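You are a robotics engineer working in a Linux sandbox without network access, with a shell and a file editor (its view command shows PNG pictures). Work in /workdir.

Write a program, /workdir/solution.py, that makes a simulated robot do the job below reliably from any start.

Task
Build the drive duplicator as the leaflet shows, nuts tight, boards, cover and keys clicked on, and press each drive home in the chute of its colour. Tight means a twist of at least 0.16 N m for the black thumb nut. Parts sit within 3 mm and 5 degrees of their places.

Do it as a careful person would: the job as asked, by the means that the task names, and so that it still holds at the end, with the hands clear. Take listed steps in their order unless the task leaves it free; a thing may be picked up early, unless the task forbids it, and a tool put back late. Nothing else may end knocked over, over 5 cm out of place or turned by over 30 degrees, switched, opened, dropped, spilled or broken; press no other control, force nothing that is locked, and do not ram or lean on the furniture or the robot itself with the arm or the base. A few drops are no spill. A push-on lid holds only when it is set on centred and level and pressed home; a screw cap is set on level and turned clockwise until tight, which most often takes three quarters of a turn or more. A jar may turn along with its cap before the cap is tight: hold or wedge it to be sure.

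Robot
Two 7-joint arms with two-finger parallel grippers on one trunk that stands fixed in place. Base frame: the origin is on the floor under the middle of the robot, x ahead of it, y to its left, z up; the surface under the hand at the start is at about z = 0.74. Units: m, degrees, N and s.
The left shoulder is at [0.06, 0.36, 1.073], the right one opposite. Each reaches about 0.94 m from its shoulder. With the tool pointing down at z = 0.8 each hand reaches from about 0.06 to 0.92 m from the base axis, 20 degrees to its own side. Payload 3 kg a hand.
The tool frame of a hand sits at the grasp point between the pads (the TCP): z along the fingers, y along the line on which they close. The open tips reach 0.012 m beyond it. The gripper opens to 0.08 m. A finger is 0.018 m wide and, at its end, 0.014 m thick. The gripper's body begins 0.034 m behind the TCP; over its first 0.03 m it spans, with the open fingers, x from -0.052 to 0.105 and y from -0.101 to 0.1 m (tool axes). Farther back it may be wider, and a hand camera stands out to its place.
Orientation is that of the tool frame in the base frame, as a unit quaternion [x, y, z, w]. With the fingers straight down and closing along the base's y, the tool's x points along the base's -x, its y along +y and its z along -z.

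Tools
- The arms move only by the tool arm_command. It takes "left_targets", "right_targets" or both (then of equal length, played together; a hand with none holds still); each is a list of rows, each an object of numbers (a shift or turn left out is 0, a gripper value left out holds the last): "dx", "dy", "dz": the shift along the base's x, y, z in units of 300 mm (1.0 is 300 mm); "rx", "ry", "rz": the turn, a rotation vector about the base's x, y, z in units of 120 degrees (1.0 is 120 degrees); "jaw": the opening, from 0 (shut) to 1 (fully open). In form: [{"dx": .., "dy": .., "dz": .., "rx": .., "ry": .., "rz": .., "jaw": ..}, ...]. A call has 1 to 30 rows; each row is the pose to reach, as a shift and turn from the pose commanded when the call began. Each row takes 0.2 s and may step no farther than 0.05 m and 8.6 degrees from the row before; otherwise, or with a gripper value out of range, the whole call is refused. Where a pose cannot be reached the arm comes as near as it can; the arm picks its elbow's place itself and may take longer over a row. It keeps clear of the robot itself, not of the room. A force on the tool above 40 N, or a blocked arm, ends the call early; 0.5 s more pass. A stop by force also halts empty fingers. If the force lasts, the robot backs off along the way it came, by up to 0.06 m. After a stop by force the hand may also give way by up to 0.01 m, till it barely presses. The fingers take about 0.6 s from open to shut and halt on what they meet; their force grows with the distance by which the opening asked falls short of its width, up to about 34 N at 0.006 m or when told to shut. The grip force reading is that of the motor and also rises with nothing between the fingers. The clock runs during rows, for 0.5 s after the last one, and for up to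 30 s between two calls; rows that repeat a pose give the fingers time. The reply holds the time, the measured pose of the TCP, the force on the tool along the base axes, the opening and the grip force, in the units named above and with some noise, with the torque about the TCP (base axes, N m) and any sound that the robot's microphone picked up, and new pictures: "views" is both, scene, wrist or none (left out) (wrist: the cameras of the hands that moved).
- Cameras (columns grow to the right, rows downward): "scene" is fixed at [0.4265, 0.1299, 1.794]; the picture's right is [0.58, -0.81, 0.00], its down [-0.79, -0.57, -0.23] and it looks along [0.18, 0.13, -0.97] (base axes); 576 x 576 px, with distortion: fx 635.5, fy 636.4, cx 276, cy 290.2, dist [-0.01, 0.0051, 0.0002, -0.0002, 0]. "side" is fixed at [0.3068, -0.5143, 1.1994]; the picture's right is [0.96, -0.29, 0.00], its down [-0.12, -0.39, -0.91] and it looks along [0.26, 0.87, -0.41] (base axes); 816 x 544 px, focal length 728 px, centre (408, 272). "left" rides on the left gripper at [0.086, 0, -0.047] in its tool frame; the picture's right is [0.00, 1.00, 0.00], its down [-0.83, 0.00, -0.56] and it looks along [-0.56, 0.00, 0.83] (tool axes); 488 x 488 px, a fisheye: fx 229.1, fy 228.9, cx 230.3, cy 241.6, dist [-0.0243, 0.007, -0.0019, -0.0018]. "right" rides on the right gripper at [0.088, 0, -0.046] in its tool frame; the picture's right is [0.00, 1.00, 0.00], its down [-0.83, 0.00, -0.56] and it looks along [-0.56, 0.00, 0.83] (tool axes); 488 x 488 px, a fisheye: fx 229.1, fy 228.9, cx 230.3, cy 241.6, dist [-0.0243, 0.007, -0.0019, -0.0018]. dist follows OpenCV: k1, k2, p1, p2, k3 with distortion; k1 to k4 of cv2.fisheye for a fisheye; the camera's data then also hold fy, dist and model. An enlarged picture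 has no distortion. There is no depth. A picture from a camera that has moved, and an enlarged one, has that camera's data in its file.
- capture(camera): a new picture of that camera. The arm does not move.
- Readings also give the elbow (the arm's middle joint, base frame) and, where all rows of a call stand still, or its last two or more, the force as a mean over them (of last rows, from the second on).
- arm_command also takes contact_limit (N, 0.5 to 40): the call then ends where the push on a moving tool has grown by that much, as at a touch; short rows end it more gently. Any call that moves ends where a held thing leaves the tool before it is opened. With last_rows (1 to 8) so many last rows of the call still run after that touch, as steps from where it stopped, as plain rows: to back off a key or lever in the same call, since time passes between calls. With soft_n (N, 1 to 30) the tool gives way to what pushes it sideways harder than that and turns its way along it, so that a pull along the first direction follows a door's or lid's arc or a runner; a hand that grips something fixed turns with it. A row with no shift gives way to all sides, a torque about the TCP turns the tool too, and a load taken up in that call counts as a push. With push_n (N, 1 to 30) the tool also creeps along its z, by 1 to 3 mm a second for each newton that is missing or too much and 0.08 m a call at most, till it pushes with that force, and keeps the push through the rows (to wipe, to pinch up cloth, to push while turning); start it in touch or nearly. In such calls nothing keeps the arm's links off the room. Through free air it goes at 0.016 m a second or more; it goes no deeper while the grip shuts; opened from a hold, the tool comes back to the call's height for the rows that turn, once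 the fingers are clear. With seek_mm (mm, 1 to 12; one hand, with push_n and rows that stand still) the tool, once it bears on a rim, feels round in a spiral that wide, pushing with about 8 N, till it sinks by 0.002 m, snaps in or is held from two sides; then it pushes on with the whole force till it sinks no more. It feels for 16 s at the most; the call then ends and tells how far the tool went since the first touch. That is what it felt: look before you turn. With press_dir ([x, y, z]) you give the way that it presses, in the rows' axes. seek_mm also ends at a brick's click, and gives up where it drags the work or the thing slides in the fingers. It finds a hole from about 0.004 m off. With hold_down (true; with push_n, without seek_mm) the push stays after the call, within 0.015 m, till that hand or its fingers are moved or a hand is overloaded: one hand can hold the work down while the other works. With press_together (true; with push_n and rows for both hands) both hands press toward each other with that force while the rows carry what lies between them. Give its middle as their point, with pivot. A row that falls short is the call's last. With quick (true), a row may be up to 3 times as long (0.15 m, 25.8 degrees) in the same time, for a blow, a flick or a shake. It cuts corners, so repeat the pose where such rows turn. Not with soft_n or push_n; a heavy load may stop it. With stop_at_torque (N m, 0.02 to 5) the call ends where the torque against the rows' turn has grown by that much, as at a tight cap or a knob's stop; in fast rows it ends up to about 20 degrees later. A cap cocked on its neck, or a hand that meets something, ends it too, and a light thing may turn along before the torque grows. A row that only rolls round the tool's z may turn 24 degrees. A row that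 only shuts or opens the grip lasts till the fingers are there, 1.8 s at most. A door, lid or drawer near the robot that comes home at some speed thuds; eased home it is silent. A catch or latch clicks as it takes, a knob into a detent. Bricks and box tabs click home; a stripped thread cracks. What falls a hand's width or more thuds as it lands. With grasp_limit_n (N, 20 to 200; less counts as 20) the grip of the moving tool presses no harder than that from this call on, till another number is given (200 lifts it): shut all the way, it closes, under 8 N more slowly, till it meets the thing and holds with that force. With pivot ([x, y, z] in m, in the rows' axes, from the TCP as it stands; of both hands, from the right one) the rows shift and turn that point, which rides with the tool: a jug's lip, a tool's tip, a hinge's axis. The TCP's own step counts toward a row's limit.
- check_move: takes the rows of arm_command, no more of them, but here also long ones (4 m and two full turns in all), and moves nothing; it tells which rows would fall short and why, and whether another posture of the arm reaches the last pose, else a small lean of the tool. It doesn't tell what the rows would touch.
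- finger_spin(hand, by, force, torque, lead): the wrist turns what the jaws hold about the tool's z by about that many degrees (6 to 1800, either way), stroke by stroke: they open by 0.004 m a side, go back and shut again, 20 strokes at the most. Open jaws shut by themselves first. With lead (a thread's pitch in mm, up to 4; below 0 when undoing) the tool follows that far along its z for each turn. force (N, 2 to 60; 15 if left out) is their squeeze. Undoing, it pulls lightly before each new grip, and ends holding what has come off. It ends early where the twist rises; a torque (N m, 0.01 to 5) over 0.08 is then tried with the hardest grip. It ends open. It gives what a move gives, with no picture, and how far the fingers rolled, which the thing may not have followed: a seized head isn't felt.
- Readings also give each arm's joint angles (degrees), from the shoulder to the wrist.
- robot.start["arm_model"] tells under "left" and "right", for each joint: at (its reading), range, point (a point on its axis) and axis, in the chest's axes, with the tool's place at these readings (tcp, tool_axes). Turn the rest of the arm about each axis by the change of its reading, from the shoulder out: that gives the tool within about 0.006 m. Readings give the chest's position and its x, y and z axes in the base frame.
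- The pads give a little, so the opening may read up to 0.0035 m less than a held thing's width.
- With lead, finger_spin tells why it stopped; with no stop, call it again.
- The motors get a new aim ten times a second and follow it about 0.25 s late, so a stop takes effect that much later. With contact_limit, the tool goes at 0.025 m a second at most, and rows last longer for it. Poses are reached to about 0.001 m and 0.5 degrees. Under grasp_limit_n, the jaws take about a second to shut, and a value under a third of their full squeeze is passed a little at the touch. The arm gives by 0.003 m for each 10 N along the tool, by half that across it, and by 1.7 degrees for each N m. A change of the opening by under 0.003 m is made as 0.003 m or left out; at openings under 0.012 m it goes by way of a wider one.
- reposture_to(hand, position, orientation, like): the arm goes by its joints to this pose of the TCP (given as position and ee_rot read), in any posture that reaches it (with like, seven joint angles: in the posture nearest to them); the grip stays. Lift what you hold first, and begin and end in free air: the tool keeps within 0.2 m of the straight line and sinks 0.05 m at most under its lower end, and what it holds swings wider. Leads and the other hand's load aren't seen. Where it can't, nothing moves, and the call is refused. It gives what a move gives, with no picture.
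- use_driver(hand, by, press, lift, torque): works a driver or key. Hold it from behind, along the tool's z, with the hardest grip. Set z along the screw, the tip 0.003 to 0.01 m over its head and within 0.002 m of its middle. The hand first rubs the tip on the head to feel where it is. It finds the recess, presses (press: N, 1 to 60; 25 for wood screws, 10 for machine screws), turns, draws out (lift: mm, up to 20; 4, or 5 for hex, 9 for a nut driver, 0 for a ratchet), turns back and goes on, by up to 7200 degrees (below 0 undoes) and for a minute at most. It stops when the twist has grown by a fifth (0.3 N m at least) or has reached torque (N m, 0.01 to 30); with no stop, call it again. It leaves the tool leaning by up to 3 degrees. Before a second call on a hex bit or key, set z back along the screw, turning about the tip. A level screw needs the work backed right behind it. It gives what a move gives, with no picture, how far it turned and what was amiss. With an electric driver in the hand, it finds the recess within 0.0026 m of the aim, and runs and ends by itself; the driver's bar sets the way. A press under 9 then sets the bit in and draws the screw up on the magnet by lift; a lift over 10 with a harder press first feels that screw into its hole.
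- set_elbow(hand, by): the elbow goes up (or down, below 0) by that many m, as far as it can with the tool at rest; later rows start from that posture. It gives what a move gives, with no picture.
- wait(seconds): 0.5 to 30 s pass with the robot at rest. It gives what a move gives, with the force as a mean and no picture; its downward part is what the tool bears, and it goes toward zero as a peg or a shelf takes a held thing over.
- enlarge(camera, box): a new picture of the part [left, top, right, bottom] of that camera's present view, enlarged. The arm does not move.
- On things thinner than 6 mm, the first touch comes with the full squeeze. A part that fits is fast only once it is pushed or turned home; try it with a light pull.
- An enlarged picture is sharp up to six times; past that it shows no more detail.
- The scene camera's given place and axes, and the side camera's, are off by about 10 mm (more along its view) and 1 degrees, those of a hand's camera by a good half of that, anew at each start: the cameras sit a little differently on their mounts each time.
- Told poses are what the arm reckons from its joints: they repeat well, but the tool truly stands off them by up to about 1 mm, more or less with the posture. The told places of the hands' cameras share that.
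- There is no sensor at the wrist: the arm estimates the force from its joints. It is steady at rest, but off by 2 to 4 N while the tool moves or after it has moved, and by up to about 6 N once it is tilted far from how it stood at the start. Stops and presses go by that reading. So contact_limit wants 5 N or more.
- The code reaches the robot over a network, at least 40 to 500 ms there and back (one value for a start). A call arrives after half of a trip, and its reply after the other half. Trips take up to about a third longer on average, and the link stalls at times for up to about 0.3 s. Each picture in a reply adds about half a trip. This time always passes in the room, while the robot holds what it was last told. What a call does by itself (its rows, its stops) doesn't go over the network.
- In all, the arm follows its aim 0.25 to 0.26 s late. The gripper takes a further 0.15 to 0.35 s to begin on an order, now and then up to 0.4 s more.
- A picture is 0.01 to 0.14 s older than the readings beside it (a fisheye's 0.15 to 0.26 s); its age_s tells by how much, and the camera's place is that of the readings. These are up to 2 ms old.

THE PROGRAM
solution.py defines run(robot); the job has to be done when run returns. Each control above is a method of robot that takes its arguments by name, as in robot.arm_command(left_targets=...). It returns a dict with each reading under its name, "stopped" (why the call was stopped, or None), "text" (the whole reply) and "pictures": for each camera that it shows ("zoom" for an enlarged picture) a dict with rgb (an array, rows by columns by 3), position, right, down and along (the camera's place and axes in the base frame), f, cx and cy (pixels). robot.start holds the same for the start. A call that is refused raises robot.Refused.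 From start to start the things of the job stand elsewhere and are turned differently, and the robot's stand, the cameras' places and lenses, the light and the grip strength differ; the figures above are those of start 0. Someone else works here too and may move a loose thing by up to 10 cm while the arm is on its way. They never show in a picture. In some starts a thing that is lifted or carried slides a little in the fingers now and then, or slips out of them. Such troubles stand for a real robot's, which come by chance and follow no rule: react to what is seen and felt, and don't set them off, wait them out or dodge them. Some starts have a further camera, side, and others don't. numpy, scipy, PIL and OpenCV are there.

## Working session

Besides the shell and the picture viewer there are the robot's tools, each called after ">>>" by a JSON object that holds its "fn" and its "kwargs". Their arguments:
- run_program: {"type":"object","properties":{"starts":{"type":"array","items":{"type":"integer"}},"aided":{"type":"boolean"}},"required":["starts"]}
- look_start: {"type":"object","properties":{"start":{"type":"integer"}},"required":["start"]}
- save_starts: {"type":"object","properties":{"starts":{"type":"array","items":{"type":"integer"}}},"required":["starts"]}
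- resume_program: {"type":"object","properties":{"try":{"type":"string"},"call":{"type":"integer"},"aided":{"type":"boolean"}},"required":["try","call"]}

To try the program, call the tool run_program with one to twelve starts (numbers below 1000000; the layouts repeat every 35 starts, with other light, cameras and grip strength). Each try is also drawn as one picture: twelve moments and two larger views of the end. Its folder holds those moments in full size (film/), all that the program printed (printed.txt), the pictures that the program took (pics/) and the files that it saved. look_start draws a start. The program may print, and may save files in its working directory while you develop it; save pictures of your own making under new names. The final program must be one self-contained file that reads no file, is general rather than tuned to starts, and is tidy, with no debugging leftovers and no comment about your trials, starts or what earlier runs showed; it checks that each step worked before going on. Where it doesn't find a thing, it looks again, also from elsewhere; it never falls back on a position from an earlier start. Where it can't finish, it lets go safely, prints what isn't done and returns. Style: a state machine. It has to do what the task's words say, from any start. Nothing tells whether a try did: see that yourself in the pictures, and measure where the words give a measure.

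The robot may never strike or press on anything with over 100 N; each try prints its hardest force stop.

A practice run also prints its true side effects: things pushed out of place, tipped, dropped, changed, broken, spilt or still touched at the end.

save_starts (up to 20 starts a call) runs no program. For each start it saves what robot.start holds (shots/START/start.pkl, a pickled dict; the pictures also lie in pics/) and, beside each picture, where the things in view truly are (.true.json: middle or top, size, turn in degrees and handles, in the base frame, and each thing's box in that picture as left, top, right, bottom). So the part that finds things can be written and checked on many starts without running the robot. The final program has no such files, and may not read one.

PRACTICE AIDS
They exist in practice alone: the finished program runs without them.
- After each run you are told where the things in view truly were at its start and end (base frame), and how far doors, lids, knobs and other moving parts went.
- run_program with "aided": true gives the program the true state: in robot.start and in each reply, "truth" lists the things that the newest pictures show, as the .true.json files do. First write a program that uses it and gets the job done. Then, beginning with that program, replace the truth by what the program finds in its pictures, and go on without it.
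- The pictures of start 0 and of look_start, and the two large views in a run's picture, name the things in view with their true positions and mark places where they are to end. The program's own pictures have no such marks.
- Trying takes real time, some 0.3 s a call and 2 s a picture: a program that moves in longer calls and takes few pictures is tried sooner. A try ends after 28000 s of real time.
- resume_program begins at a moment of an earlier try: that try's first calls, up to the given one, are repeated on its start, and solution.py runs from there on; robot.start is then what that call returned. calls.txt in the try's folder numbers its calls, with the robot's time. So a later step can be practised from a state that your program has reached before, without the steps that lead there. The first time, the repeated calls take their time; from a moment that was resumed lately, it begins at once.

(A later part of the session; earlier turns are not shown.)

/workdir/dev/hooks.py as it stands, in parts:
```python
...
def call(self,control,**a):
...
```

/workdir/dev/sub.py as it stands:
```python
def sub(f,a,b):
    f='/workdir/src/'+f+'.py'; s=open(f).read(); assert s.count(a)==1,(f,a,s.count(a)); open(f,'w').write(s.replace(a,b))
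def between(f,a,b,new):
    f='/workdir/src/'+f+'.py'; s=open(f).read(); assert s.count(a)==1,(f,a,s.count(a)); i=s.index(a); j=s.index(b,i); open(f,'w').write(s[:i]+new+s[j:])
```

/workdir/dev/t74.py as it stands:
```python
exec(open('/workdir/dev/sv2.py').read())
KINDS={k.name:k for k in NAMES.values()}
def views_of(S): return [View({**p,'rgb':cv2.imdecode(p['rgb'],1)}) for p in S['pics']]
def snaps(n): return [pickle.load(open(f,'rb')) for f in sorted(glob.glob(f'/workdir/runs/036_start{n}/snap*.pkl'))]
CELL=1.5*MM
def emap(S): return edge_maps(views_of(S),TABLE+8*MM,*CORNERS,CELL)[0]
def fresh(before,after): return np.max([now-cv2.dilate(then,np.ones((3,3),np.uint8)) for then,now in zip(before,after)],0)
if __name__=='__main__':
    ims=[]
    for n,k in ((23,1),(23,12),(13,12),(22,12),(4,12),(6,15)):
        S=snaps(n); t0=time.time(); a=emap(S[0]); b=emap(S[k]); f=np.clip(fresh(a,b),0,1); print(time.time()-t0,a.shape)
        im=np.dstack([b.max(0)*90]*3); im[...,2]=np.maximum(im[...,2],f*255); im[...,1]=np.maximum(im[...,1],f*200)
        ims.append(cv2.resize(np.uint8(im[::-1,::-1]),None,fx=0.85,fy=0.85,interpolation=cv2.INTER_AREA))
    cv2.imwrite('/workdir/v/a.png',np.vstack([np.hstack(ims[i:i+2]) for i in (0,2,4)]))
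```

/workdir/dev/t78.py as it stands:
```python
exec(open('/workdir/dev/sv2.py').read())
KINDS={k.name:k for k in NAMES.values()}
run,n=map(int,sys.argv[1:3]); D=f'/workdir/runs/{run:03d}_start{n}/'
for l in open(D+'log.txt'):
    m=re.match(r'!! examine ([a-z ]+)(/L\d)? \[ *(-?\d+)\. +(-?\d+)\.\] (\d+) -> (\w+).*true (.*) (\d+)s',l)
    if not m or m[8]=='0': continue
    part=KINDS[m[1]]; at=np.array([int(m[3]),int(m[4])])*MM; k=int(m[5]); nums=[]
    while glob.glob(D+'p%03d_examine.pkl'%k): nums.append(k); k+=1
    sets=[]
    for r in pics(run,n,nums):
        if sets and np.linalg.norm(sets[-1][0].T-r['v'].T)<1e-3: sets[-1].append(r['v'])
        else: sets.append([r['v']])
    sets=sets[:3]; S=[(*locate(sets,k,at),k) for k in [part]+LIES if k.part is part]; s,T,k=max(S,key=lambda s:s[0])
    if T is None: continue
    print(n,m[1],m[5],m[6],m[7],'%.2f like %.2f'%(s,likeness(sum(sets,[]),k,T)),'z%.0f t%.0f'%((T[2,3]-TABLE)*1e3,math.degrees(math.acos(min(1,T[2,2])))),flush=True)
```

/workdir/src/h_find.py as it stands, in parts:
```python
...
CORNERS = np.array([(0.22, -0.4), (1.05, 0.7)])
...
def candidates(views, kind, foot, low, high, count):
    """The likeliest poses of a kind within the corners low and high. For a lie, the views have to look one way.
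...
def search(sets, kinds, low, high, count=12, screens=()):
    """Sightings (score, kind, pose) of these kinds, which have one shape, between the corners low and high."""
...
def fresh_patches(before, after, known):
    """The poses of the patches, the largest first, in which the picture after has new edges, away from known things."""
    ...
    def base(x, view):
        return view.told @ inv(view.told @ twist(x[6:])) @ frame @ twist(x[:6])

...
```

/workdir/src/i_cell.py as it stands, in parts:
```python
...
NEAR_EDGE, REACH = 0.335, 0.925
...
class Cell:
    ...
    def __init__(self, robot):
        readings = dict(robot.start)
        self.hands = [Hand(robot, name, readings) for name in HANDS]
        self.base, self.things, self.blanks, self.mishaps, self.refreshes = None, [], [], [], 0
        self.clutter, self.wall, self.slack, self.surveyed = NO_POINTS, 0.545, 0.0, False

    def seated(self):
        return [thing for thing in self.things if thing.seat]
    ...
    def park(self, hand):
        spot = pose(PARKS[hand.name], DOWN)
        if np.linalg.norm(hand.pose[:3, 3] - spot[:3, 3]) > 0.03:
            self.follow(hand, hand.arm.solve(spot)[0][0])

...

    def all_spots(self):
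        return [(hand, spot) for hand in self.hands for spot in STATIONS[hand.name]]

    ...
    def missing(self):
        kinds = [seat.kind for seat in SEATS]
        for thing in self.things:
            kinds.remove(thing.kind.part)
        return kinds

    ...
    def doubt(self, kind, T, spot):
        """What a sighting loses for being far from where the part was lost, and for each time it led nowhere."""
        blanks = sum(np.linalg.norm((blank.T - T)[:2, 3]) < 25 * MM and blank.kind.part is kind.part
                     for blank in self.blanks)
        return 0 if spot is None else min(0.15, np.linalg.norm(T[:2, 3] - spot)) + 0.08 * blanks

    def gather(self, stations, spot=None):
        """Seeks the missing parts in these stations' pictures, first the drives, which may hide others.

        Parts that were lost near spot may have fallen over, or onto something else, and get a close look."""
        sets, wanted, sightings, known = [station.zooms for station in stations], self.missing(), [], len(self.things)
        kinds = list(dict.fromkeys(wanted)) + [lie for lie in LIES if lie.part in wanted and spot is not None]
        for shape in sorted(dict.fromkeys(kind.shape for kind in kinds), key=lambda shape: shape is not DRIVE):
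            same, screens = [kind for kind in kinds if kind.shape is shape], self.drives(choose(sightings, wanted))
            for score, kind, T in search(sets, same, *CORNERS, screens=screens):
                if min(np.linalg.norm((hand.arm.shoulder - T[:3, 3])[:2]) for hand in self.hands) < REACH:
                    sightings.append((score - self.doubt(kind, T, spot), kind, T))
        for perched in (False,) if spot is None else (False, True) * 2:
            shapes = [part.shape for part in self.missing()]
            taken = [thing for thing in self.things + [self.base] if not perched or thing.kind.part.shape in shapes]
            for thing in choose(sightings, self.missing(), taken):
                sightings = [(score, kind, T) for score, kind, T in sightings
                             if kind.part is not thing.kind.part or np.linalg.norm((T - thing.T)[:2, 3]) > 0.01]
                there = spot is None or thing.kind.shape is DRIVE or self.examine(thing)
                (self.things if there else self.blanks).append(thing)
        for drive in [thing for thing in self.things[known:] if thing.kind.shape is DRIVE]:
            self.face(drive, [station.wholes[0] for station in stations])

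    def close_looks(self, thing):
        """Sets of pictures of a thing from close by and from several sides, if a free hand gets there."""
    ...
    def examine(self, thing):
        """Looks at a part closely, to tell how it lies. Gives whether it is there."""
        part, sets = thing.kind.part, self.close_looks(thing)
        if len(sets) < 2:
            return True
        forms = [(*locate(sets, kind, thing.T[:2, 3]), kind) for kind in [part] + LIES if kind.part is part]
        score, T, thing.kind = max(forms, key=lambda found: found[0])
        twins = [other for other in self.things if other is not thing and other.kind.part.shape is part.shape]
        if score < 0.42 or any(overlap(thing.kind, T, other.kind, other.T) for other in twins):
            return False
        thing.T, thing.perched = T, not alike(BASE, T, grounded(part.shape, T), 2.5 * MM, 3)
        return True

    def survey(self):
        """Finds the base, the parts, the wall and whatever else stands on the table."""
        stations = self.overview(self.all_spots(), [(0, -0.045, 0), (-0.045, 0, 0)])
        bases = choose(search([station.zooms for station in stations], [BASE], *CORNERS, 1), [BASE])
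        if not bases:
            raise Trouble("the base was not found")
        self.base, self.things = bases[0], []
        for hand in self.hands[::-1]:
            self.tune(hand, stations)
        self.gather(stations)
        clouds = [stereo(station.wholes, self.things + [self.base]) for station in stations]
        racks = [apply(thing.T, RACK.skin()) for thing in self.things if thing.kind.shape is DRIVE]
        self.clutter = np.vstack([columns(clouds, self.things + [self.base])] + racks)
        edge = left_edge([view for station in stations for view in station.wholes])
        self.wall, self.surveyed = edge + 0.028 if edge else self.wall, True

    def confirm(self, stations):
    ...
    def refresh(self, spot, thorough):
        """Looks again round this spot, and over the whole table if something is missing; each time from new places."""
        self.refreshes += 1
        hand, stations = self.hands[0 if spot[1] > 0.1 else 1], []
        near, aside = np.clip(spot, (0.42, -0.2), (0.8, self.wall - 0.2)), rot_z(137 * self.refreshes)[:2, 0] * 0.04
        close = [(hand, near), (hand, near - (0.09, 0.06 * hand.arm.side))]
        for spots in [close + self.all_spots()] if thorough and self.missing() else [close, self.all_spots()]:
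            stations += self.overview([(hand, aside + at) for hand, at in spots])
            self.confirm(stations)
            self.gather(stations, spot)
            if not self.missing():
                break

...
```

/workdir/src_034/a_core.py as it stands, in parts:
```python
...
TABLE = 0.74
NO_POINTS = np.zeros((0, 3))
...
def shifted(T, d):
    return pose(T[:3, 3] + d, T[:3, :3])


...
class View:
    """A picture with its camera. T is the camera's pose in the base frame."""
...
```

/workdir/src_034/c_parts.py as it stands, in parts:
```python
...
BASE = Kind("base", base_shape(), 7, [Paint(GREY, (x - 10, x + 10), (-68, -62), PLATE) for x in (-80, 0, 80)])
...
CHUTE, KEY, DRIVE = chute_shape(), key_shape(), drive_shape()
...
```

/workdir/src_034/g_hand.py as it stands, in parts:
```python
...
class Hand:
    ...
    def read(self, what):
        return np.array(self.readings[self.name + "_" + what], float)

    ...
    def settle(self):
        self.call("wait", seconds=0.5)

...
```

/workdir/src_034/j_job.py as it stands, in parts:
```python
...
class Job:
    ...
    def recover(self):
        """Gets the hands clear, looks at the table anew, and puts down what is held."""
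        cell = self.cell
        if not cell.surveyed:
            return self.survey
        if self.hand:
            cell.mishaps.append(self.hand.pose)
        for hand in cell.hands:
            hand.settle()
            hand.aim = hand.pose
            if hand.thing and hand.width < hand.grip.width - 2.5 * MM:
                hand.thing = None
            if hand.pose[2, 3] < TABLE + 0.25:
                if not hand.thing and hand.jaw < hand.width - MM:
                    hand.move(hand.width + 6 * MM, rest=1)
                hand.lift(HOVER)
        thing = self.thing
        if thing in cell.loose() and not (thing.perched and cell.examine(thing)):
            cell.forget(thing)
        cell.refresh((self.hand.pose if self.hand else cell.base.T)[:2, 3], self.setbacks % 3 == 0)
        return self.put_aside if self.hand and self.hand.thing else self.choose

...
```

```bash
cd /workdir; cat dev/t77.py; cat dev/e13.py; cat dev/e0.py; cat dev/er.py; cat dev/build.py
```

```text
exec(open('/workdir/dev/t74.py').read().split("if __name__")[0])
def whole(S): return [View({**S['whole'],'rgb':cv2.imdecode(S['whole']['rgb'],1)})]
def blobs(a,b,thr=0.4,k=7):
    f=cv2.blur(np.clip(fresh(a,b),0,1),(k,k)); out=[]
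    for c in cv2.findContours(np.uint8(f>thr),cv2.RETR_EXTERNAL,cv2.CHAIN_APPROX_SIMPLE)[0]:
        (v,u),size,ang=cv2.minAreaRect(c); out.append((CORNERS[0]+CELL*np.array([u,v]),cv2.contourArea(c)*2.25,np.array(size)*1.5))
    return out,f
for name,get in (('whole',whole),('tiles',views_of)):
  print(name)
  for n in (23,6,13,22,4):
    S=snaps(n); vs=get(S[0]); B=S[0]['base']; c=candidates(vs,BASE,TABLE,B[:2,3]-.05,B[:2,3]+.05,1); off=B[:3,3]-c[0][:3,3]
    def em(s):
        vs=get(s)
        for v in vs: v.T=shifted(v.T,off)
        return edge_maps(vs,TABLE+8*MM,*CORNERS,CELL)[0]
    M=[em(s) for s in S]; print(n,'off',(off*1e3).round(),'noise %.2f'%blobs(M[0],M[1])[1].max(),end=' | ')
    for k in range(2,len(S)):
        nm,at=S[k]['what']; bl,f=blobs(M[k-1],M[k]); bl=sorted(bl,key=lambda b:-b[1])
        t=[t for t in S[k]['truth'] or [] if NAMES.get(t['name']) is KINDS[nm]]
        e='' if not t or not bl else ' e%.0f'%(1e3*min(np.linalg.norm(bl[0][0]-x['centre'][:2]) for x in t))
        print(nm[:8]+':'+'/'.join('%.0f'%b[1] for b in bl[:4])+e,end='; ')
    print()
cached_survey()
LEAFLET[:]=[LEAFLET[0][:1],LEAFLET[2],LEAFLET[4],LEAFLET[5],LEAFLET[7][:2]]
_carry=Job.carry; DROPPED={}
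def carry(self):
    hand,th,cell=self.hand,self.thing,self.cell; k=th.kind; rng=np.random.default_rng(int(abs(cell.base.T[0,3])*1e5)+len(DROPPED))
    key=(k,self.seat)
    if self.seat and key not in DROPPED and sum(d[0] is k for d in DROPPED)<len([s for st in LEAFLET for s in st if s.kind is k]):
        DROPPED[key]=1; DEV.tag='drop'
        onbase=k in (CONNECTOR,SWITCH) or (k is WHITE_KEY)
        if onbase:
            at=cell.base.T@place(rng.uniform(-30,30)+(95 if k is CONNECTOR else 0),rng.uniform(-10,20)*(k is not SWITCH)-(70 if k is SWITCH else 0),0)
            goal=pose(at[:3,3]+(0,0,0.05 if k is not WHITE_KEY else 0.04),self.plan.goal[:3,:3]@rot_z(rng.uniform(-15,15)))
            cell.go_over(hand,goal@inv(hand.hold),self.plan.last); hand.move(goal@inv(hand.hold))
            hand.descend(shifted(goal@inv(hand.hold),-0.03*UP))
        else:
            for places in cell.free_places(th):
                way=Approach(hand,[hand.grip],places,cell.obstacles(th),60*MM,False,[]); plan=cheapest(th,[way],[way])
                if plan: break
            goal=shifted(plan.goal@inv(hand.hold),rng.uniform(35,60)*MM*UP)
            cell.go_over(hand,goal,plan.last); hand.move(goal)
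            across=hand.grip.width>0.04 or k.round
            lean=rot_y(-55*np.sign(1)) if across else rot_x(rng.choice([-1,1])*38)
            if across:
                p=math.degrees(math.asin(np.clip(goal[2,0],-1,1))); lean=rot_y(p-58)
                if (goal[:3,:3]@lean)[2,0]<0: lean=rot_y(58-p)
            hand.move(shifted(goal@pose(R=lean),0.025*UP*(not across)))
        hand.move(hand.width+8*MM,rest=3); hand.lift(0.05); hand.move(0,rest=2)
        raise Trouble('DROPPED '+k.name)
    return _carry(self)
carry.__name__='carry'; Job.carry=carry; _wrap('carry')

def resumed(robot,run,n,k,lost=None,hand='left'):
    """Job as it stood at plan k of that run; `lost` = kind of the thing that was in work."""
    class F: start=pickle.load(open(f'/workdir/shots/{n}/start.pkl','rb'))
    job=Job(F); cell=job.cell
    D=f'/workdir/runs/{run:03d}_start{n}/'; C=pickle.load(open(D+'cell%02d.pkl'%k,'rb')); C1=pickle.load(open(D+'cell01.pkl','rb')); th=[]
    for name,T,seat,relays,perched in C['things']:
        kind=KINDS[name.split('/')[0]]
        if '/' in name: kind=[l for l in LIES if l.part is kind][int(name[-1])]
        t=Thing(kind,T); t.seat,t.relays,t.perched=None if seat is None else SEATS[seat],relays,perched; th.append(t)
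    cell.base,*cell.things=th; cell.clutter,cell.wall,cell.surveyed,cell.mishaps=C1['clutter'],C['wall'],True,C['mishaps']
    for h,(h.fix,h.grey) in zip(cell.hands,C['hands']): h.robot=robot
    cell.hands[0].settle()
    for h in cell.hands: h.aim,h.jaw=h.pose,h.width
    if lost:
        job.hand,job.thing=cell.hands[hand=='right'],[t for t in cell.loose() if t.kind is lost][0]; job.setbacks=1
    job.survey=job.recover if lost else job.choose
    return job
import sys,glob,re
parts=sorted(glob.glob('/workdir/src/*.py'))
if len(sys.argv)>1:
    parts=parts+['/workdir/dev/hooks.py']+[a for a in sys.argv[1:] if a.endswith('.py')]
s='\n\n'.join(open(p).read().strip('\n')+'\n' for p in parts)
if len(sys.argv)==1: s=re.sub(r'(?m)^ +self\.(report|spin)\(.*\n','',s)
open('/workdir/solution.py','w').write(s)
```

```bash
cd /workdir; grep -n "def cached_survey" -A22 dev/hooks.py; grep -n "LIES" -B1 -A3 src/c_parts.py | head -80; grep -n "NUT\b" src/c_parts.py; grep -n "ROUND" src/*.py; cat /tmp/a0 /tmp/a1 | tail -n +19
```

```text
64:def cached_survey():
65-    _survey=Cell.survey
66-    def survey(self):
67-        st=self.hands[0].robot.start
68-        f=cache_file(st)
69-        if not os.path.exists(f):
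70-            _survey(self)
71-            pickle.dump(dict(things=[(t.kind.name,t.T) for t in [self.base]+self.things],clutter=self.clutter,wall=self.wall,hands=[(h.fix,h.grey) for h in self.hands]),open(f,'wb'))
72-            return
73-        C=pickle.load(open(f,'rb')); self.base,*self.things=[Thing(KINDS[n],T) for n,T in C['things']]
74-        self.clutter,self.wall,self.surveyed=C['clutter'],C['wall'],True
75-        for h,(h.fix,h.grey) in zip(self.hands,C['hands']): pass
76-    Cell.survey=survey
77-def in_base(kind,T):
78-    b=[t for t in DEV.seen if 'base' in t['name']]; c=[t for t in DEV.seen if NAMES.get(t['name']) is kind.part]
79-    if not b or not c: return ''
80-    t=min(c,key=lambda t:np.linalg.norm(np.subtract(t['centre'],T[:3,3]))); B=pose([*b[0]['centre'][:2],TABLE],rot_z(b[0]['yaw']))
81-    return 'inB %s y%.1f'%(np.round(apply(inv(B),[*t['centre'][:2],t['foot_top_z'][0]])/MM,1),wrap(t['yaw']-b[0]['yaw']))
82-def report(self,what,T,*a):
83-    k=self.thing.kind
84-    if what=='base': self.support=a[0]; return
85-    note(' ',what,*a,true_pose(k,T) or '',*(['base',true_pose(BASE,self.cell.base.T)] if what in('align','spin') else [in_base(k,T)] if what!='sight' else []))
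86-Job.report=report
314-    for name, colour in (("teal", TEAL), ("orange", ORANGE)))
315:LIES = [Lie(CLAMP, 0, 90, 66, 10, 64, [Paint(GREY, -10, y, (8, 12)) for y in ((-28, -5), (5, 28))]),
316-        Lie(CLAMP, 0, 180, 75, 10, 64, clamp_paints(5.3, 0)),
317-        Lie(NUT, 0, 90, 54, 5.7, 23.5, [Paint(BLACK, -11.7, (-3, 3), (3, 8))]),
318-        Lie(DISPLAY, 90, 38, 38, 11.6, 41.7, DISPLAY.paints[:1] + [Paint(BLUE, (-16, 16), 8.95, (9, 15))]),
--
322-for key, colour in zip(KEYS, KEY_COLOURS.values()):
323:    LIES += [Lie(key, 0, 90, 60, 5.4, 15, [Paint(colour, -7.5, (-2, 2), (3, 8))]),
324-             Lie(key, 0, 180, 69, 5.4, 15, [Paint(colour, (-2, 2), y, 0) for y in (-5.8, 5.8)])]
325-
326-
287:NUT = Kind("thumb nut", nut_shape(), 11.5, [Paint(BLACK, (-7, 7), (-7, 7), 11.5)], ROUND,
317:        Lie(NUT, 0, 90, 54, 5.7, 23.5, [Paint(BLACK, -11.7, (-3, 3), (3, 8))]),
339:    [Seat(NUT, side, x, y, PLATE + 15.6, 13.5, 6.4) for side, (x, y) in zip(HANDS, STUDS)],
src/c_parts.py:261:HALF, ROUND = (0, 180), tuple(range(0, 360, 15))
src/c_parts.py:287:NUT = Kind("thumb nut", nut_shape(), 11.5, [Paint(BLACK, (-7, 7), (-7, 7), 11.5)], ROUND,
src/c_parts.py:309:    Kind(name + " key", KEY, 10, [Paint(colour, (-4, 4), (-4, 4), 10.9)], ROUND, KEY_GRIPS, presses(0, 0, 10.9, [0]))
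6 clamp bar 88 True [(0, 34.0, 7)] 0.79 like 0.86 z-0 t1
6 switch board 118 True [(26, -95.0, 17)] 0.71 like 0.75 z7 t27
6 switch board 122 False [(26, -95.0, 17)] 0.71 like 0.76 z8 t27
6 switch board 145 True [(26, -95.0, 17)] 0.70 like 0.73 z7 t27
6 display 182 True [(38, 133.0, 7)] 0.93 like 0.93 z0 t0
22 connector board 21 True [(0, 81.0, 7)] 0.80 like 0.75 z0 t0
22 connector board 45 True [(11, -147.0, 16)] 0.55 like 0.69 z9 t11
22 clamp bar 83 True [] 0.71 like 0.74 z0 t0
22 clamp bar 108 True [(90, 136.0, 10)] 0.85 like 0.93 z0 t0
22 clamp bar 133 True [(0, -44.0, 7)] 0.74 like 0.70 z-0 t0
22 clamp bar 157 True [(0, -51.0, 7)] 0.72 like 0.66 z0 t0
22 clamp bar 181 True [(0, -106.0, 7)] 0.76 like 0.76 z-0 t0
22 switch board 223 True [(25, -175.0, 18)] 0.67 like 0.77 z7 t23
22 white key 226 True [(0, -152.0, 6)] 0.95 like 0.96 z1 t0
22 switch board 230 False [(25, -175.0, 18)] 0.65 like 0.78 z7 t24
22 switch board 253 True [(25, -175.0, 18)] 0.66 like 0.77 z7 t24
22 switch board 257 False [(25, -175.0, 18)] 0.69 like 0.80 z7 t24
22 switch board 280 True [(25, -175.0, 18)] 0.68 like 0.80 z7 t23
22 display 320 True [(180, 50.0, 8)] 0.79 like 0.78 z0 t0
22 display 345 True [(90, -135.0, 9)] 0.81 like 0.77 z0 t0
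22 display 370 True [(38, -135.0, 7)] 0.78 like 0.77 z-0 t0
22 display 395 True [(1, -135.0, 9)] 0.85 like 0.80 z-0 t1
22 red key 432 True [(90, -100.0, 7)] 0.88 like 0.89 z0 t0
22 red key 457 True [(0, -33.0, 6)] 0.85 like 0.88 z0 t0
22 white key 490 True [(90, -78.0, 7)] 0.94 like 0.98 z-0 t1
22 white key 515 True [(0, 146.0, 6)] 0.81 like 0.87 z0 t0
31 thumb nut 206 True [(0, 37.0, 6)] 0.81 like 0.92 z2 t0
31 switch board 247 True [(0, 177.0, 11)] 0.81 like 0.81 z-0 t0
```

```bash
cd /workdir; sed -n 150,345p src/c_parts.py
```

```text
        self.widest = (width + 18 * math.sin(slant)) / math.cos(slant) * MM
        self.opening = min(OPEN, self.widest + 10 * MM)
        tips = [(u * 9 * MM, v * (self.opening / 2 + 13 * MM), 12 * MM) for u in (-1, 1) for v in (-1, 1)]
        self.first[2, 3] += max(0.0, 0.5 * MM - apply(self.first, tips)[:, 2].min())
        self.tips = apply(self.first, tips)
        self.cost = cost + (pitch / 25) ** 2 + (6 + abs(roll) + abs(skew) / 4) * self.askew


def grips(spots, yaw, width, cost=0.0, pitches=(0, -12, 12, -18, -24, 24, -36), both_ways=True, slants=((0, 0),)):
    return [Grip(x, y, z, yaw + flip, pitch, width, cost + extra, *slant) for x, y, z, extra in spots
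            for flip in ((0, 180) if both_ways else (0,)) for pitch in pitches for slant in slants]


def askew(spots, yaw, width, rolls, skews=(), pitches=(0, -12, 12, -24, 24, -36), both_ways=False):
    rolls, skews = ([0] + [sign * angle for angle in angles for sign in (-1, 1)] for angles in (rolls, skews))
    return grips(spots, yaw, width, 0, pitches, both_ways, [(roll, skew) for roll in rolls for skew in skews][1:])


# Lights as gain, glare and how unlikely they are: plain, three with glare, two in shade.
LIGHTS = np.array([(1, 0, 0), (1, 0.12, 0.08), (1, 0.3, 0.21), (1, 0.6, 0.42), (0.7, 0, 0.1), (0.5, 0, 0.25)])


class Paint:
    """A patch of one colour on top of a part. Colours are tones less those of the base."""

    def __init__(self, colour, x, y, z, lights=LIGHTS):
        plain = np.exp(np.linalg.solve(TONES, colour))
        self.colours, self.doubts = np.log(plain * lights[:, :1] + lights[:, 1:2]) @ TONES.T, lights[:, 2]
        self.leeway = (0.4 + 0.6 * math.hypot(*colour[1:]), 0.1, 0.09) + np.abs(self.colours) * (0, 0.2, 0.25)
        spans = [np.linspace(*span, 5) if np.ndim(span) else [span] for span in (x, y, z)]
        self.points = np.stack(np.meshgrid(*spans), -1).reshape(-1, 3) * MM

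    def moved(self, T):
        other = copy.copy(self)
        other.points = apply(T, self.points)
        return other

    def agreement(self, tones):
        """How well these tones agree with the paint in one of the lights, from 0 to 1."""
        misses = np.sum(((tones[:, None] - self.colours) / self.leeway) ** 2, -1)
        return np.mean(np.max(np.exp(-0.5 * misses - self.doubts), 1))


def clamp_paints(bar, hole):
    """The grey of both arms at the height bar, and the dark of the hole, which counts as much as they do."""
    return [paint for y in ((-28, -12), (12, 28)) for paint in (
        Paint(GREY, (-6, 6), y, bar), Paint((-1.4, -0.02, 0), (-1.2, 1.2), (-1.2, 1.2), hole, LIGHTS[:1]))]


GREY, WHITE, BLACK = (-0.05, 0, 0), (0.2, 0.02, 0.03), (-1.15, -0.03, 0)
GREEN, TEAL, ORANGE = (-0.65, -0.42, 0), (-0.55, -0.5, -0.16), (-0.4, 0.31, 0.47)
RED, YELLOW = (-0.67, 0.58, 0.3), (-0.17, 0.1, 0.55)
BLUE, SCREEN = (-0.7, -0.28, -0.35), (-0.17, -0.05, 0.09)


class Kind:
    """A kind of part. top is the height of its clearest rims; turns lists the turns that leave it the same.

    A part that clicks on has presses: ways to set the fingertips on its middle."""

    def __init__(self, name, shape, top, paints, turns=(0,), holds=(), presses=()):
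        self.name, self.shape, self.top, self.paints = name, shape, top * MM, paints
        self.turns, self.grips, self.presses, self.round = turns, holds, presses, len(turns) > 2
        self.part, self.righted = self, np.eye(4)


def resting(shape, R, core):
    """The pose in which a shape that is turned by R touches the table, with the point core over the origin."""
    corners = np.vstack([solid.corners for solid in shape.solids]) @ R.T
    return pose(-np.r_[(R @ core)[:2], corners[:, 2].min()], R)


class Lie(Kind):
    """A way in which a small part can lie after a fall: turned by yaw, then tilted about y.

    The fingers close along y, round the point `core` mm up the part's axis, and tilt it back by `back` degrees.
    From there it drops onto its next face. Grips from the side only serve to take it to where there is room."""

    def __init__(self, part, yaw, tilt, back, core, width, paints):
        T, after = (resting(part.shape, rot_y(angle) @ rot_z(yaw), core * MM * UP) for angle in (tilt, tilt - back))
        shape, holds = Shape(), []
        shape.add(part.shape, T)
        shape.done().skin = apply(T, np.vstack([part.shape.skin, part.shape.point]))
        middles = np.array([apply(at, core * MM * UP) for at in (T, after)]) / MM
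        for flip, later in ((0, back), (180, -back)):
            for pitch in range(-51, 34, 3):
                slants = np.radians([pitch, np.clip(pitch + later, -51, 51)])
                depth = min(5, *(middles[:, 2] - 1 - 9 * np.abs(np.sin(slants))) / np.cos(slants))
                tips = middles[0] + depth * tool_down(flip, pitch)[:, 2] - 8 * abs(math.sin(slants[0])) * UP
                holds += [Grip(*tips, flip, pitch, width, 5 - depth)] * int(depth > -1)
        across, side = np.ptp(shape.corners[:, 0]) / MM, [(shape.middle[0] / MM, 0, 2, 0)]
        holds += grips(side, 90, across, 3) + askew(side, 90, across, [8], (20, 35), both_ways=True)
        super().__init__(part.name, shape, shape.middle[2] / MM, [paint.moved(T) for paint in paints],
                         part.turns if tilt == 180 else (0,), holds)
        self.part, self.righted = part, after @ inv(T)


def chute_lie(chute, colour):
    """A chute on its side, with its mouth toward x. It is tilted back by an end wall, one finger in the mouth."""
    lie = Lie(chute, 90, 90, 87, 45, 4, [Paint(colour, x, 17.5, (8, 44)) for x in ((-50, -20), (20, 50))])
    ears = [(-42, y, 12, 0) for y in (-72, 72)]
    lie.grips = ([Grip(0, y, 6.5, 0, pitch, 4, 0, slanting=True) for y in (-53.2, 53.2) for pitch in (-48, -45, -42)]
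                 + grips([(-19, y, 24, abs(y) / 15) for y in (0, -25, 25)], 90, 51.8, 3)
                 + grips(ears, 90, 5.8, 5) + askew(ears, 90, 5.8, [8], [20], both_ways=True))
    return lie


def presses(x, y, z, yaws, opening=0):
    return [grip for yaw in yaws for grip in grips([(x, y, z, 0)], yaw, opening, pitches=(0, -10, 10, -20, 20))]


HALF, ROUND = (0, 180), tuple(range(0, 360, 15))
CHUTE_GRIPS = (grips([(x, 0, 36, abs(x) / 15) for x in (0, -25, 25)], 0, 35, both_ways=False)
               + grips([(x, y, 38, abs(x) / 15) for x in (0, -25, 25) for y in (-15.5, 15.5)], 0, 4, 0.5,
                       both_ways=False)
               + grips([(x, 0, 36, 0) for x in (-53.2, 53.2)], 90, 4, 2.0, (0, -8, 8, -16, 16), False)
               + grips([(x, 0, 39, 0) for x in (-53.2, 53.2)], 90, 4, 2.0, (-24, 24, -30, 30), False)
               + askew([(0, 0, 36, 0)], 0, 35, (8, 16, 24)))
KEY_GRIPS = grips([(0, 0, 2, 0)], 0, 15, both_ways=False) + askew([(0, 0, 2, 0)], 0, 15, [8])
DRIVE_GRIPS = (grips([(0, 0, 126, 0), (0, 0, 132, 2), (-25, 0, 126, 5), (25, 0, 126, 5)], 0, 26,
                     pitches=range(-60, 61, 10))
               + askew([(0, 0, 126, 0)], 0, 26, (5, 10, 15, 20, 25), (), range(-45, 46, 15), True))

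BASE = Kind("base", base_shape(), 7, [Paint(GREY, (x - 10, x + 10), (-68, -62), PLATE) for x in (-80, 0, 80)])
CONNECTOR = Kind("connector board", connector_shape(), 7.6,
                 [Paint(GREEN, (5, 40), (-11, -8), 7.6), Paint(GREEN, (-40, 40), (-6, 0), 7.6),
                  Paint(BLACK, (-38, -3), (9, 10), 14.3)],
                 holds=grips([(x, 0, 1.5, abs(x) / 10) for x in (0, -18, 18)], 0, 26)
                 + grips([(-20, 9.5, 8.6, 0)], 90, 44, 4.0)
                 + askew([(-8, 9.5, 8.6, 0)], 0, 4.2, [8], (20, 40), both_ways=True), presses=presses(0, -3, 7.6, [90]))
CHUTE, KEY, DRIVE = chute_shape(), key_shape(), drive_shape()
TEAL_CHUTE, ORANGE_CHUTE = (
    Kind(name + " chute", CHUTE, 51, [Paint(colour, (-50, 50), y, 51.3) for y in (-15.6, 15.6)], HALF, CHUTE_GRIPS)
    for name, colour in (("teal", TEAL), ("orange", ORANGE)))
CLAMP = Kind("clamp bar", clamp_shape(), 15, clamp_paints(15, 15), HALF,
             grips([(0, 0, 6.5, 0)], 90, 20, 1.0, both_ways=False) + grips([(0, 0, 6.5, 0)], 0, 64, both_ways=False)
             + askew([(0, 0, 6.5, 0)], 90, 20, [8], (20, 35, 50)))
NUT = Kind("thumb nut", nut_shape(), 11.5, [Paint(BLACK, (-7, 7), (-7, 7), 11.5)], ROUND,
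           grips([(0, 0, 2, 0)], 0, 23.5, pitches=(0, -8, 8, -16, 16, 24, *range(-39, -23, 3)), both_ways=False)
           + askew([(0, 0, 2, 0)], 0, 23.5, [8]))
SWITCH = Kind("switch board", switch_shape(), 7.2,
              [Paint(GREEN, (-55, 55), y, 7.8) for y in (-12, 12)] + [Paint(BLACK, (-48, -20), (-3, 3), 14)],
              holds=grips([(26, 0, 14.8, 0)], 90, 52.6, 2.0) + grips([(14, 0, 14.8, 0)], 90, 28.6, 2.0)
              + grips([(x, 0, 1.5, abs(x) / 8) for x in (0, -25, 25, -50, 50)], 0, 32)
              + askew([(2, 0, 13, 0)], 0, 4.6, (8, 16), (20, 40), both_ways=True),
              presses=presses(-24, 0, 14, [0]))
DISPLAY = Kind("display", display_shape(), 17,
               [Paint(SCREEN, (-14, 14), (-4, 4), 17)] + [Paint(BLUE, (-16, 16), y, 17) for y in (-7.75, 7.75)], HALF,
               grips([(0, 0, 7.5, 0)], 0, 18, both_ways=False) + grips([(0, 0, 7.5, 0)], 90, 41.7, both_ways=False)
               + askew([(0, 0, 7.5, 0)], 0, 18, [8], (20, 35, 50)) + askew([(0, 0, 7.5, 0)], 90, 41.7, (), (12, 24)),
               presses(0, 0, 17, [0, 90]))
COVER = Kind("cover", cover_shape(), 16.1, [Paint(BLACK, (-58, 58), y, 16.1) for y in (-15, 15)],
             holds=grips([(x, 0, 4, abs(x) / 20) for x in (0, -25, 25)], 0, 39)
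             + grips([(x, 0, 2, 0) for x in (-62.5, 62.5)], 0, 39, 3.0, (-36, -30, -24, -18, 18, 24, 30, 36))
             + grips([(-59.75, y, 10.5, 0) for y in (-4.5, 4.5)], 90, 7.5, 8.0, (-36, -27, 27, 36))
             + askew([(0, 0, 4, 0)], 0, 39, [8], (20, 35), both_ways=True),
             presses=presses(0, 0, 16.1, [0], 12))
KEY_COLOURS = {"white": WHITE, "red": RED, "yellow": YELLOW}
WHITE_KEY, RED_KEY, YELLOW_KEY = KEYS = tuple(
    Kind(name + " key", KEY, 10, [Paint(colour, (-4, 4), (-4, 4), 10.9)], ROUND, KEY_GRIPS, presses(0, 0, 10.9, [0]))
    for name, colour in KEY_COLOURS.items())
TEAL_DRIVE, ORANGE_DRIVE = (
    Kind(name + " drive", DRIVE, 146, [Paint(colour, x, (-6, 6), 147) for x in ((-35, -5), (5, 35))],
         holds=DRIVE_GRIPS, presses=presses(0, 0, 147, [0, 45, 90, 135]))
    for name, colour in (("teal", TEAL), ("orange", ORANGE)))
LIES = [Lie(CLAMP, 0, 90, 66, 10, 64, [Paint(GREY, -10, y, (8, 12)) for y in ((-28, -5), (5, 28))]),
        Lie(CLAMP, 0, 180, 75, 10, 64, clamp_paints(5.3, 0)),
        Lie(NUT, 0, 90, 54, 5.7, 23.5, [Paint(BLACK, -11.7, (-3, 3), (3, 8))]),
        Lie(DISPLAY, 90, 38, 38, 11.6, 41.7, DISPLAY.paints[:1] + [Paint(BLUE, (-16, 16), 8.95, (9, 15))]),
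        Lie(DISPLAY, 90, 90, 60, 11.6, 41.7, [Paint(BLUE, (-16, 16), 8.95, (9, 15))]),
        Lie(DISPLAY, 90, 180, 75, 11.6, 41.7, [Paint(BLUE, (-16, 16), y, 6.2) for y in (-7, 7)]),
        chute_lie(TEAL_CHUTE, TEAL), chute_lie(ORANGE_CHUTE, ORANGE)]
for key, colour in zip(KEYS, KEY_COLOURS.values()):
    LIES += [Lie(key, 0, 90, 60, 5.4, 15, [Paint(colour, -7.5, (-2, 2), (3, 8))]),
             Lie(key, 0, 180, 69, 5.4, 15, [Paint(colour, (-2, 2), y, 0) for y in (-5.8, 5.8)])]


class Seat:
    """A place in the duplicator. The part first meets it `entry` mm above it, and slides in freely to `rest` mm."""

    def __init__(self, kind, label, x, y, z, entry, rest):
        self.kind, self.name, self.T = kind, (label + " " + kind.name).strip(), place(x, y, z)
        self.entry, self.rest = entry * MM, rest * MM


LEAFLET = [
    [Seat(CONNECTOR, side, 0, y, PLATE, 5, 1) for side, y in zip(("rear", "front"), ROWS.values())],
    [Seat(TEAL_CHUTE, "", 0, ROWS["A"], PLATE, 15, 0), Seat(ORANGE_CHUTE, "", 0, ROWS["B"], PLATE, 15, 0)],
    [Seat(CLAMP, side, x, y, PLATE + 0.6, 28.5, 0) for side, (x, y) in zip(HANDS, STUDS)],
    [Seat(NUT, side, x, y, PLATE + 15.6, 13.5, 6.4) for side, (x, y) in zip(HANDS, STUDS)],
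    [Seat(SWITCH, "", 0, PANEL, PLATE, 5, 1)],
    [Seat(DISPLAY, "", -34, PANEL, PLATE + 7.8, 6.5, 1.5)],
    [Seat(COVER, "", 0, PANEL, PLATE, 25, 1.5)],
    [Seat(kind, "", x, PANEL, PLATE + 16.5, 6, 1.5) for kind, x in zip((WHITE_KEY, RED_KEY, YELLOW_KEY), STEMS)],
    [Seat(kind, "", 0, y, PLATE + 8.5, 44, 6) for kind, y in zip((TEAL_DRIVE, ORANGE_DRIVE), ROWS.values())],
]
```

```bash
cd /workdir; pkill -f t78.py; cat > /tmp/ed1.py <<'EOF'
exec(open('/workdir/dev/sub.py').read())
sub('i_cell','''        self.clutter, self.wall, self.slack, self.surveyed = NO_POINTS, 0.545, 0.0, False
''','''        self.clutter, self.wall, self.slack, self.surveyed = NO_POINTS, 0.545, 0.0, False
        self.scene, self.untouched, self.leads = None, [], []
''')
sub('i_cell','''    def all_spots(self):
''','''    def overhead(self):
        """A picture of the whole table from the fixed camera, with both hands parked."""
        for hand in self.hands:
            self.park(hand)
        self.hands[0].settle()
        return View(self.hands[0].call("capture", camera="scene")["pictures"]["scene"])

    def note_scene(self):
        """Keeps a picture of the table as it stands, with the fixed camera's place corrected by the base."""
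        self.scene, self.untouched, spot = self.overhead(), list(self.things), self.base.T[:2, 3]
        for T in candidates([self.scene], BASE, TABLE, spot - 0.05, spot + 0.05, 1):
            self.scene.T = shifted(self.scene.T, (self.base.T - T)[:3, 3])

    def find_leads(self):
        """The places where the fixed camera sees something new that no known thing explains."""
        now = self.overhead()
        now.T = self.scene.T
        moved = [thing for thing in self.things if thing.seat or thing.relays or thing not in self.untouched]
        return [T for T in fresh_patches(self.scene, now, moved + [self.base]) if self.reaches(T, REACH - 0.06)]

    def reaches(self, T, reach=REACH):
        return min(np.linalg.norm((hand.arm.shoulder - T[:3, 3])[:2]) for hand in self.hands) < reach

    def all_spots(self):
''')
sub('i_cell','''            for score, kind, T in search(sets, same, *CORNERS, screens=screens):
                if min(np.linalg.norm((hand.arm.shoulder - T[:3, 3])[:2]) for hand in self.hands) < REACH:
                    sightings.append((score - self.doubt(kind, T, spot), kind, T))
''','''            sightings += [(score - self.doubt(kind, T, spot), kind, T)
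                          for score, kind, T in search(sets, same, *CORNERS, screens=screens) if self.reaches(T)]
        for part in [part for part in dict.fromkeys(wanted) if part.shape is not DRIVE]:
            leads = [(0.7 - self.doubt(part, T, spot), part, T) for T in self.leads[:4]]
            sightings += sorted(leads, key=lambda lead: -lead[0])[:2]
''')
sub('i_cell','''(False, True) * 2:''','''(False, True) * 3:''')
sub('i_cell','''        """Looks at a part closely, to tell how it lies. Gives whether it is there."""
        part, sets = thing.kind.part, self.close_looks(thing)
        if len(sets) < 2:
            return True
''','''        """Looks at a part closely, to tell how it lies. Gives whether it is there.

        On the base and at a lead, where it is likely to be, less evidence will do."""
        part, sets = thing.kind.part, self.close_looks(thing)
        if len(sets) < 2:
            return not any(thing.T is T for T in self.leads)
        likely = any(np.linalg.norm((T - thing.T)[:2, 3]) < reach
                     for T, reach in [(self.base.T, 0.12)] + [(T, 0.03) for T in self.leads])
''')
sub('i_cell','''        if score < 0.42 or any(''','''        if score < (0.42 if likely else 0.56) or any(''')
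sub('i_cell','''        self.wall, self.surveyed = edge + 0.028 if edge else self.wall, True
''','''        self.wall = edge + 0.028 if edge else self.wall
        self.note_scene()
        self.surveyed = True
''')
sub('i_cell','''        self.refreshes += 1
''','''        self.refreshes += 1
        self.leads = self.find_leads() if self.missing() and not any(hand.thing for hand in self.hands) else []
''')
sub('j_job','''        cell.refresh((self.hand.pose if self.hand else cell.base.T)[:2, 3], self.setbacks % 3 == 0)
''','''        spot = self.hand.pose if self.hand else (cell.blanks or [cell.base])[-1].T
        cell.refresh(spot[:2, 3], self.setbacks % 3 == 0)
''')
EOF
python3 /tmp/ed1.py; grep -n "class Thing" -A10 src/*.py; sed -n 1,63p dev/hooks.py; sed -n 86,140p dev/hooks.py
```

```text
src/f_plan.py:27:class Thing:
src/f_plan.py-28-    def __init__(self, kind, T):
src/f_plan.py-29-        self.kind, self.T, self.seat, self.relays, self.perched = kind, T, None, 0, False
src/f_plan.py-30-
src/f_plan.py-31-
src/f_plan.py-32-class Obstacles:
src/f_plan.py-33-    """Points that the arm keeps away from, together with the table and the wall on the left.
src/f_plan.py-34-
src/f_plan.py-35-    With slack, the hand's body and the links may use up the margins that their models have."""
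src/f_plan.py-36-
src/f_plan.py-37-    def __init__(self, points, table, wall, slack=0.0):

import pickle, time, os
NAMES={'duplicator base':BASE,'orange drive chute':ORANGE_CHUTE,'teal drive chute':TEAL_CHUTE,'clamp bar':CLAMP,'connector board':CONNECTOR,'target drive':ORANGE_DRIVE,'source drive':TEAL_DRIVE,'black thumb nut':NUT,'switch board':SWITCH,'display module':DISPLAY,'switch cover':COVER,'white key cap':WHITE_KEY,'red key cap':RED_KEY,'yellow key cap':YELLOW_KEY}
def things_of(tr): return [Thing(NAMES[t['name']],pose([*t['centre'][:2],t['foot_top_z'][0]],rot_z(t['yaw']))) for t in tr if t['name'] in NAMES]
class DEV:
    n=0; calls=0; tag='x'; truth={}; log=open('log.txt','w'); t0=time.time(); seen=[]; keep=True; survey=True; all={}
def note(*a):
    print(*[np.round(x,2) if isinstance(x,np.ndarray) else ('%.2f'%x if isinstance(x,float) else x) for x in a],file=DEV.log,flush=True)
def extra(r):
    return ' | '.join(l for l in r['text'].split('\n') if l.strip() and not l.startswith(('left_','right_','chest','clock','left joints','right joints','stops so','hardest','stopped in')))
_call=Hand.call
def call(self,control,**a):
    try: r=_call(self,control,**a)
    except Trouble as e:
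        note('   REFUSED',control,str(e)[:200]); raise
    DEV.calls+=1
    if 'truth' in r:
        DEV.seen=r['truth']; DEV.all.update({(t['name'],round(t['centre'][0]*20),round(t['centre'][1]*20)):t for t in DEV.seen})
    if control not in('enlarge','capture','wait') and (DEV.tag!='tighten' or extra(r) and 'torque' not in extra(r) or r['stopped'] and 'torque' not in r['stopped']):
        o={k:v for k,v in a.items() if k not in('hand','position','orientation','like') and 'targets' not in k}
        note('   #%d %.1f %s %s'%(DEV.calls,r['clock'],self.name[0],control[:4]),o or '',np.round(self.pose[:3,3]*1000,1),'F',np.round(self.read('ft_force'),1),'w%.1f'%(self.width*1000),'g%.0f'%self.read('gripper_force'),extra(r)[:400],*(['STOP:',r['stopped'][:90]] if r['stopped'] else []))
    return r
Hand.call=call
_view=Hand.view
def view(self,picture):
    v=_view(self,picture); v.n=DEV.n
    if DEV.keep and (DEV.tag!='survey' or DEV.survey):
        pic=dict(picture); pic['rgb']=cv2.imencode('.webp',np.ascontiguousarray(pic['rgb']),[cv2.IMWRITE_WEBP_QUALITY,101 if DEV.keep=='exact' else 97])[1]
        pickle.dump(dict(tag=DEV.tag,cam=self.name,pic=pic,fix=self.fix,tool=v.tool,w=self.width,truth=DEV.seen,screens=[(s is PALM,T,g) for s,T,g in v.screens]),open('p%03d_%s.pkl'%(DEV.n,DEV.tag),'wb'))
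    DEV.n+=1
    return v
Hand.view=view

def true_pose(kind,T):
    c=[t for t in DEV.seen if NAMES.get(t['name']) is kind.part]
    if not c: return None
    m=apply(T,kind.shape.middle); t=min(c,key=lambda t:np.linalg.norm(np.subtract(t['centre'],m)))
    d=(np.r_[t['centre'][:2],t['foot_top_z'][0]]-np.r_[m[:2],T[2,3]])/MM
    y=0. if kind.round else min((wrap(t['yaw']-yaw_of(T)+u) for u in kind.turns),key=abs)
    return 'true-est %s y%.1f foot%.1f'%(np.round(d,1),y,(t['foot_top_z'][0]-TABLE)/MM)
def report(self,what,T,*a):
    note(' ',what,*a,true_pose(self.plan.thing.kind,T) or '',*(['base',true_pose(BASE,self.cell.base.T)] if what=='align' else []))
Job.report=report
def _wrap(name):
    f=getattr(Job,name)
    def g(self,*a):
        DEV.tag=name
        if name=='sight':
            p=self.plan; note('==',form(p.thing.kind),'->',self.seat.name if self.seat else 'spot',p.hand.name,'cost',float(p.cost),'w',p.grip.width*1e3,'at',(p.grip.T[:3,3]/MM).round(0),'z',p.grip.T[:3,2],'askew',round(angle_between(p.grip.T,p.grip.first)),'call',DEV.calls,'pic',DEV.n,'t %.0f'%(time.time()-DEV.t0))
        try: return f(self,*a)
        except Trouble as e:
            note('!! TROUBLE in',name,':',e); raise
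        except Exception as e:
            import traceback; note('!! EXCEPTION in',name,':',repr(e),traceback.format_exc()); raise
    g.__name__=name
    setattr(Job,name,g)
for _n in ('survey','choose','sight','pick','carry','set_down','align','insert','tighten','inspect','press','recover','put_aside','let_go','seat_part','review','finish','resurvey'):
    if hasattr(Job,_n): _wrap(_n)

import hashlib
KINDS={k.name:k for k in NAMES.values()}
def cache_file(st):
    return '/workdir/dev/cache/%s.pkl'%hashlib.md5(repr(np.round(np.r_[st['left_position'],st['right_position'],st['pictures']['scene']['position']],3).tolist()).encode()).hexdigest()[:10]
Job.report=report

def spin(self,tight,end):
    if len(tight)==29: note('  spin early stops',[i for i,t in enumerate(tight) if t])
    if len(tight)>29:
        DEV.seen=self.hand.call("enlarge",camera=self.hand.name,box=[130,200,330,400]).get("truth",[])
        note('  spin',len(tight),tight[-1],[t["yaw"] for t in DEV.seen if ("nut" in t["name"] or "clamp" in t["name"]) and np.linalg.norm(np.subtract(t["centre"],end[:3,3]))<0.03])
Job.spin=spin
_recover=Job.recover
def recover(self):
    k=self.thing.kind.part if self.thing else None; DEV.all={}
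    try: return _recover(self)
    finally:
        note('!! after recover:',[(t['name'],[round(c*1000) for c in t['centre']],t['yaw'],t['tilt']) for t in DEV.all.values() if NAMES.get(t['name']) is k or t['tilt']>3],'missing',[m.name for m in self.cell.missing()] if self.cell.base else '')
recover.__name__='recover'; Job.recover=recover

def form(k): return k.name+('' if k not in LIES else '/L%d'%[l for l in LIES if l.part is k.part].index(k))
_examine=Cell.examine
def examine(self,thing):
    tag=DEV.tag; DEV.tag='examine'; was=(form(thing.kind),(thing.T[:2,3]*1e3).round(0),DEV.n); t0=time.time(); ok=_examine(self,thing); DEV.tag=tag
    t=[t for t in DEV.seen if NAMES.get(t['name']) is thing.kind.part and np.linalg.norm(np.subtract(t['centre'][:2],thing.T[:2,3]))<0.04]
    note('!! examine',*was,'->',ok,form(thing.kind),'z%.1f t%.0f y%.0f'%((thing.T[2,3]-TABLE)*1e3,math.degrees(math.acos(min(1,thing.T[2,2]))),yaw_of(thing.T)),'P'*thing.perched,'true',[(x['tilt'],x['yaw'],round((x['centre'][2]-TABLE)*1e3)) for x in t],'%.0fs'%(time.time()-t0))
    return ok
Cell.examine=examine

_face=Cell.face
def face(self,drive,views):
    n=DEV.n; lead=label_lead(views,drive,[t for t in self.things if t is not drive]); _face(self,drive,views)
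    t=[t for t in DEV.all.values() if NAMES.get(t['name']) is drive.kind and np.linalg.norm(np.subtract(t['centre'][:2],drive.T[:2,3]))<0.02]
    note('!! face',drive.kind.name,'lead %.2f'%lead,'pics',DEV.n-n,'err',[round(wrap(x['yaw']-yaw_of(drive.T))) for x in t])
Cell.face=face
_plan=Cell.plan
def plan(self,seats):
    if not self.slack:
        DEV.plans=getattr(DEV,'plans',0)+1
        pickle.dump(dict(things=[(form(t.kind),t.T,SEATS.index(t.seat) if t.seat else None,t.relays,t.perched) for t in [self.base]+self.things],clutter=self.clutter if DEV.plans==1 else None,wall=self.wall,mishaps=self.mishaps,seats=[SEATS.index(s) for s in seats],hands=[(h.fix,h.grey) for h in self.hands]),open('cell%02d.pkl'%DEV.plans,'wb'))
        if DEV.plans==1: note('!! wall %.3f'%self.wall,'clutter',len(self.clutter))
    return _plan(self,seats)
Cell.plan=plan
```

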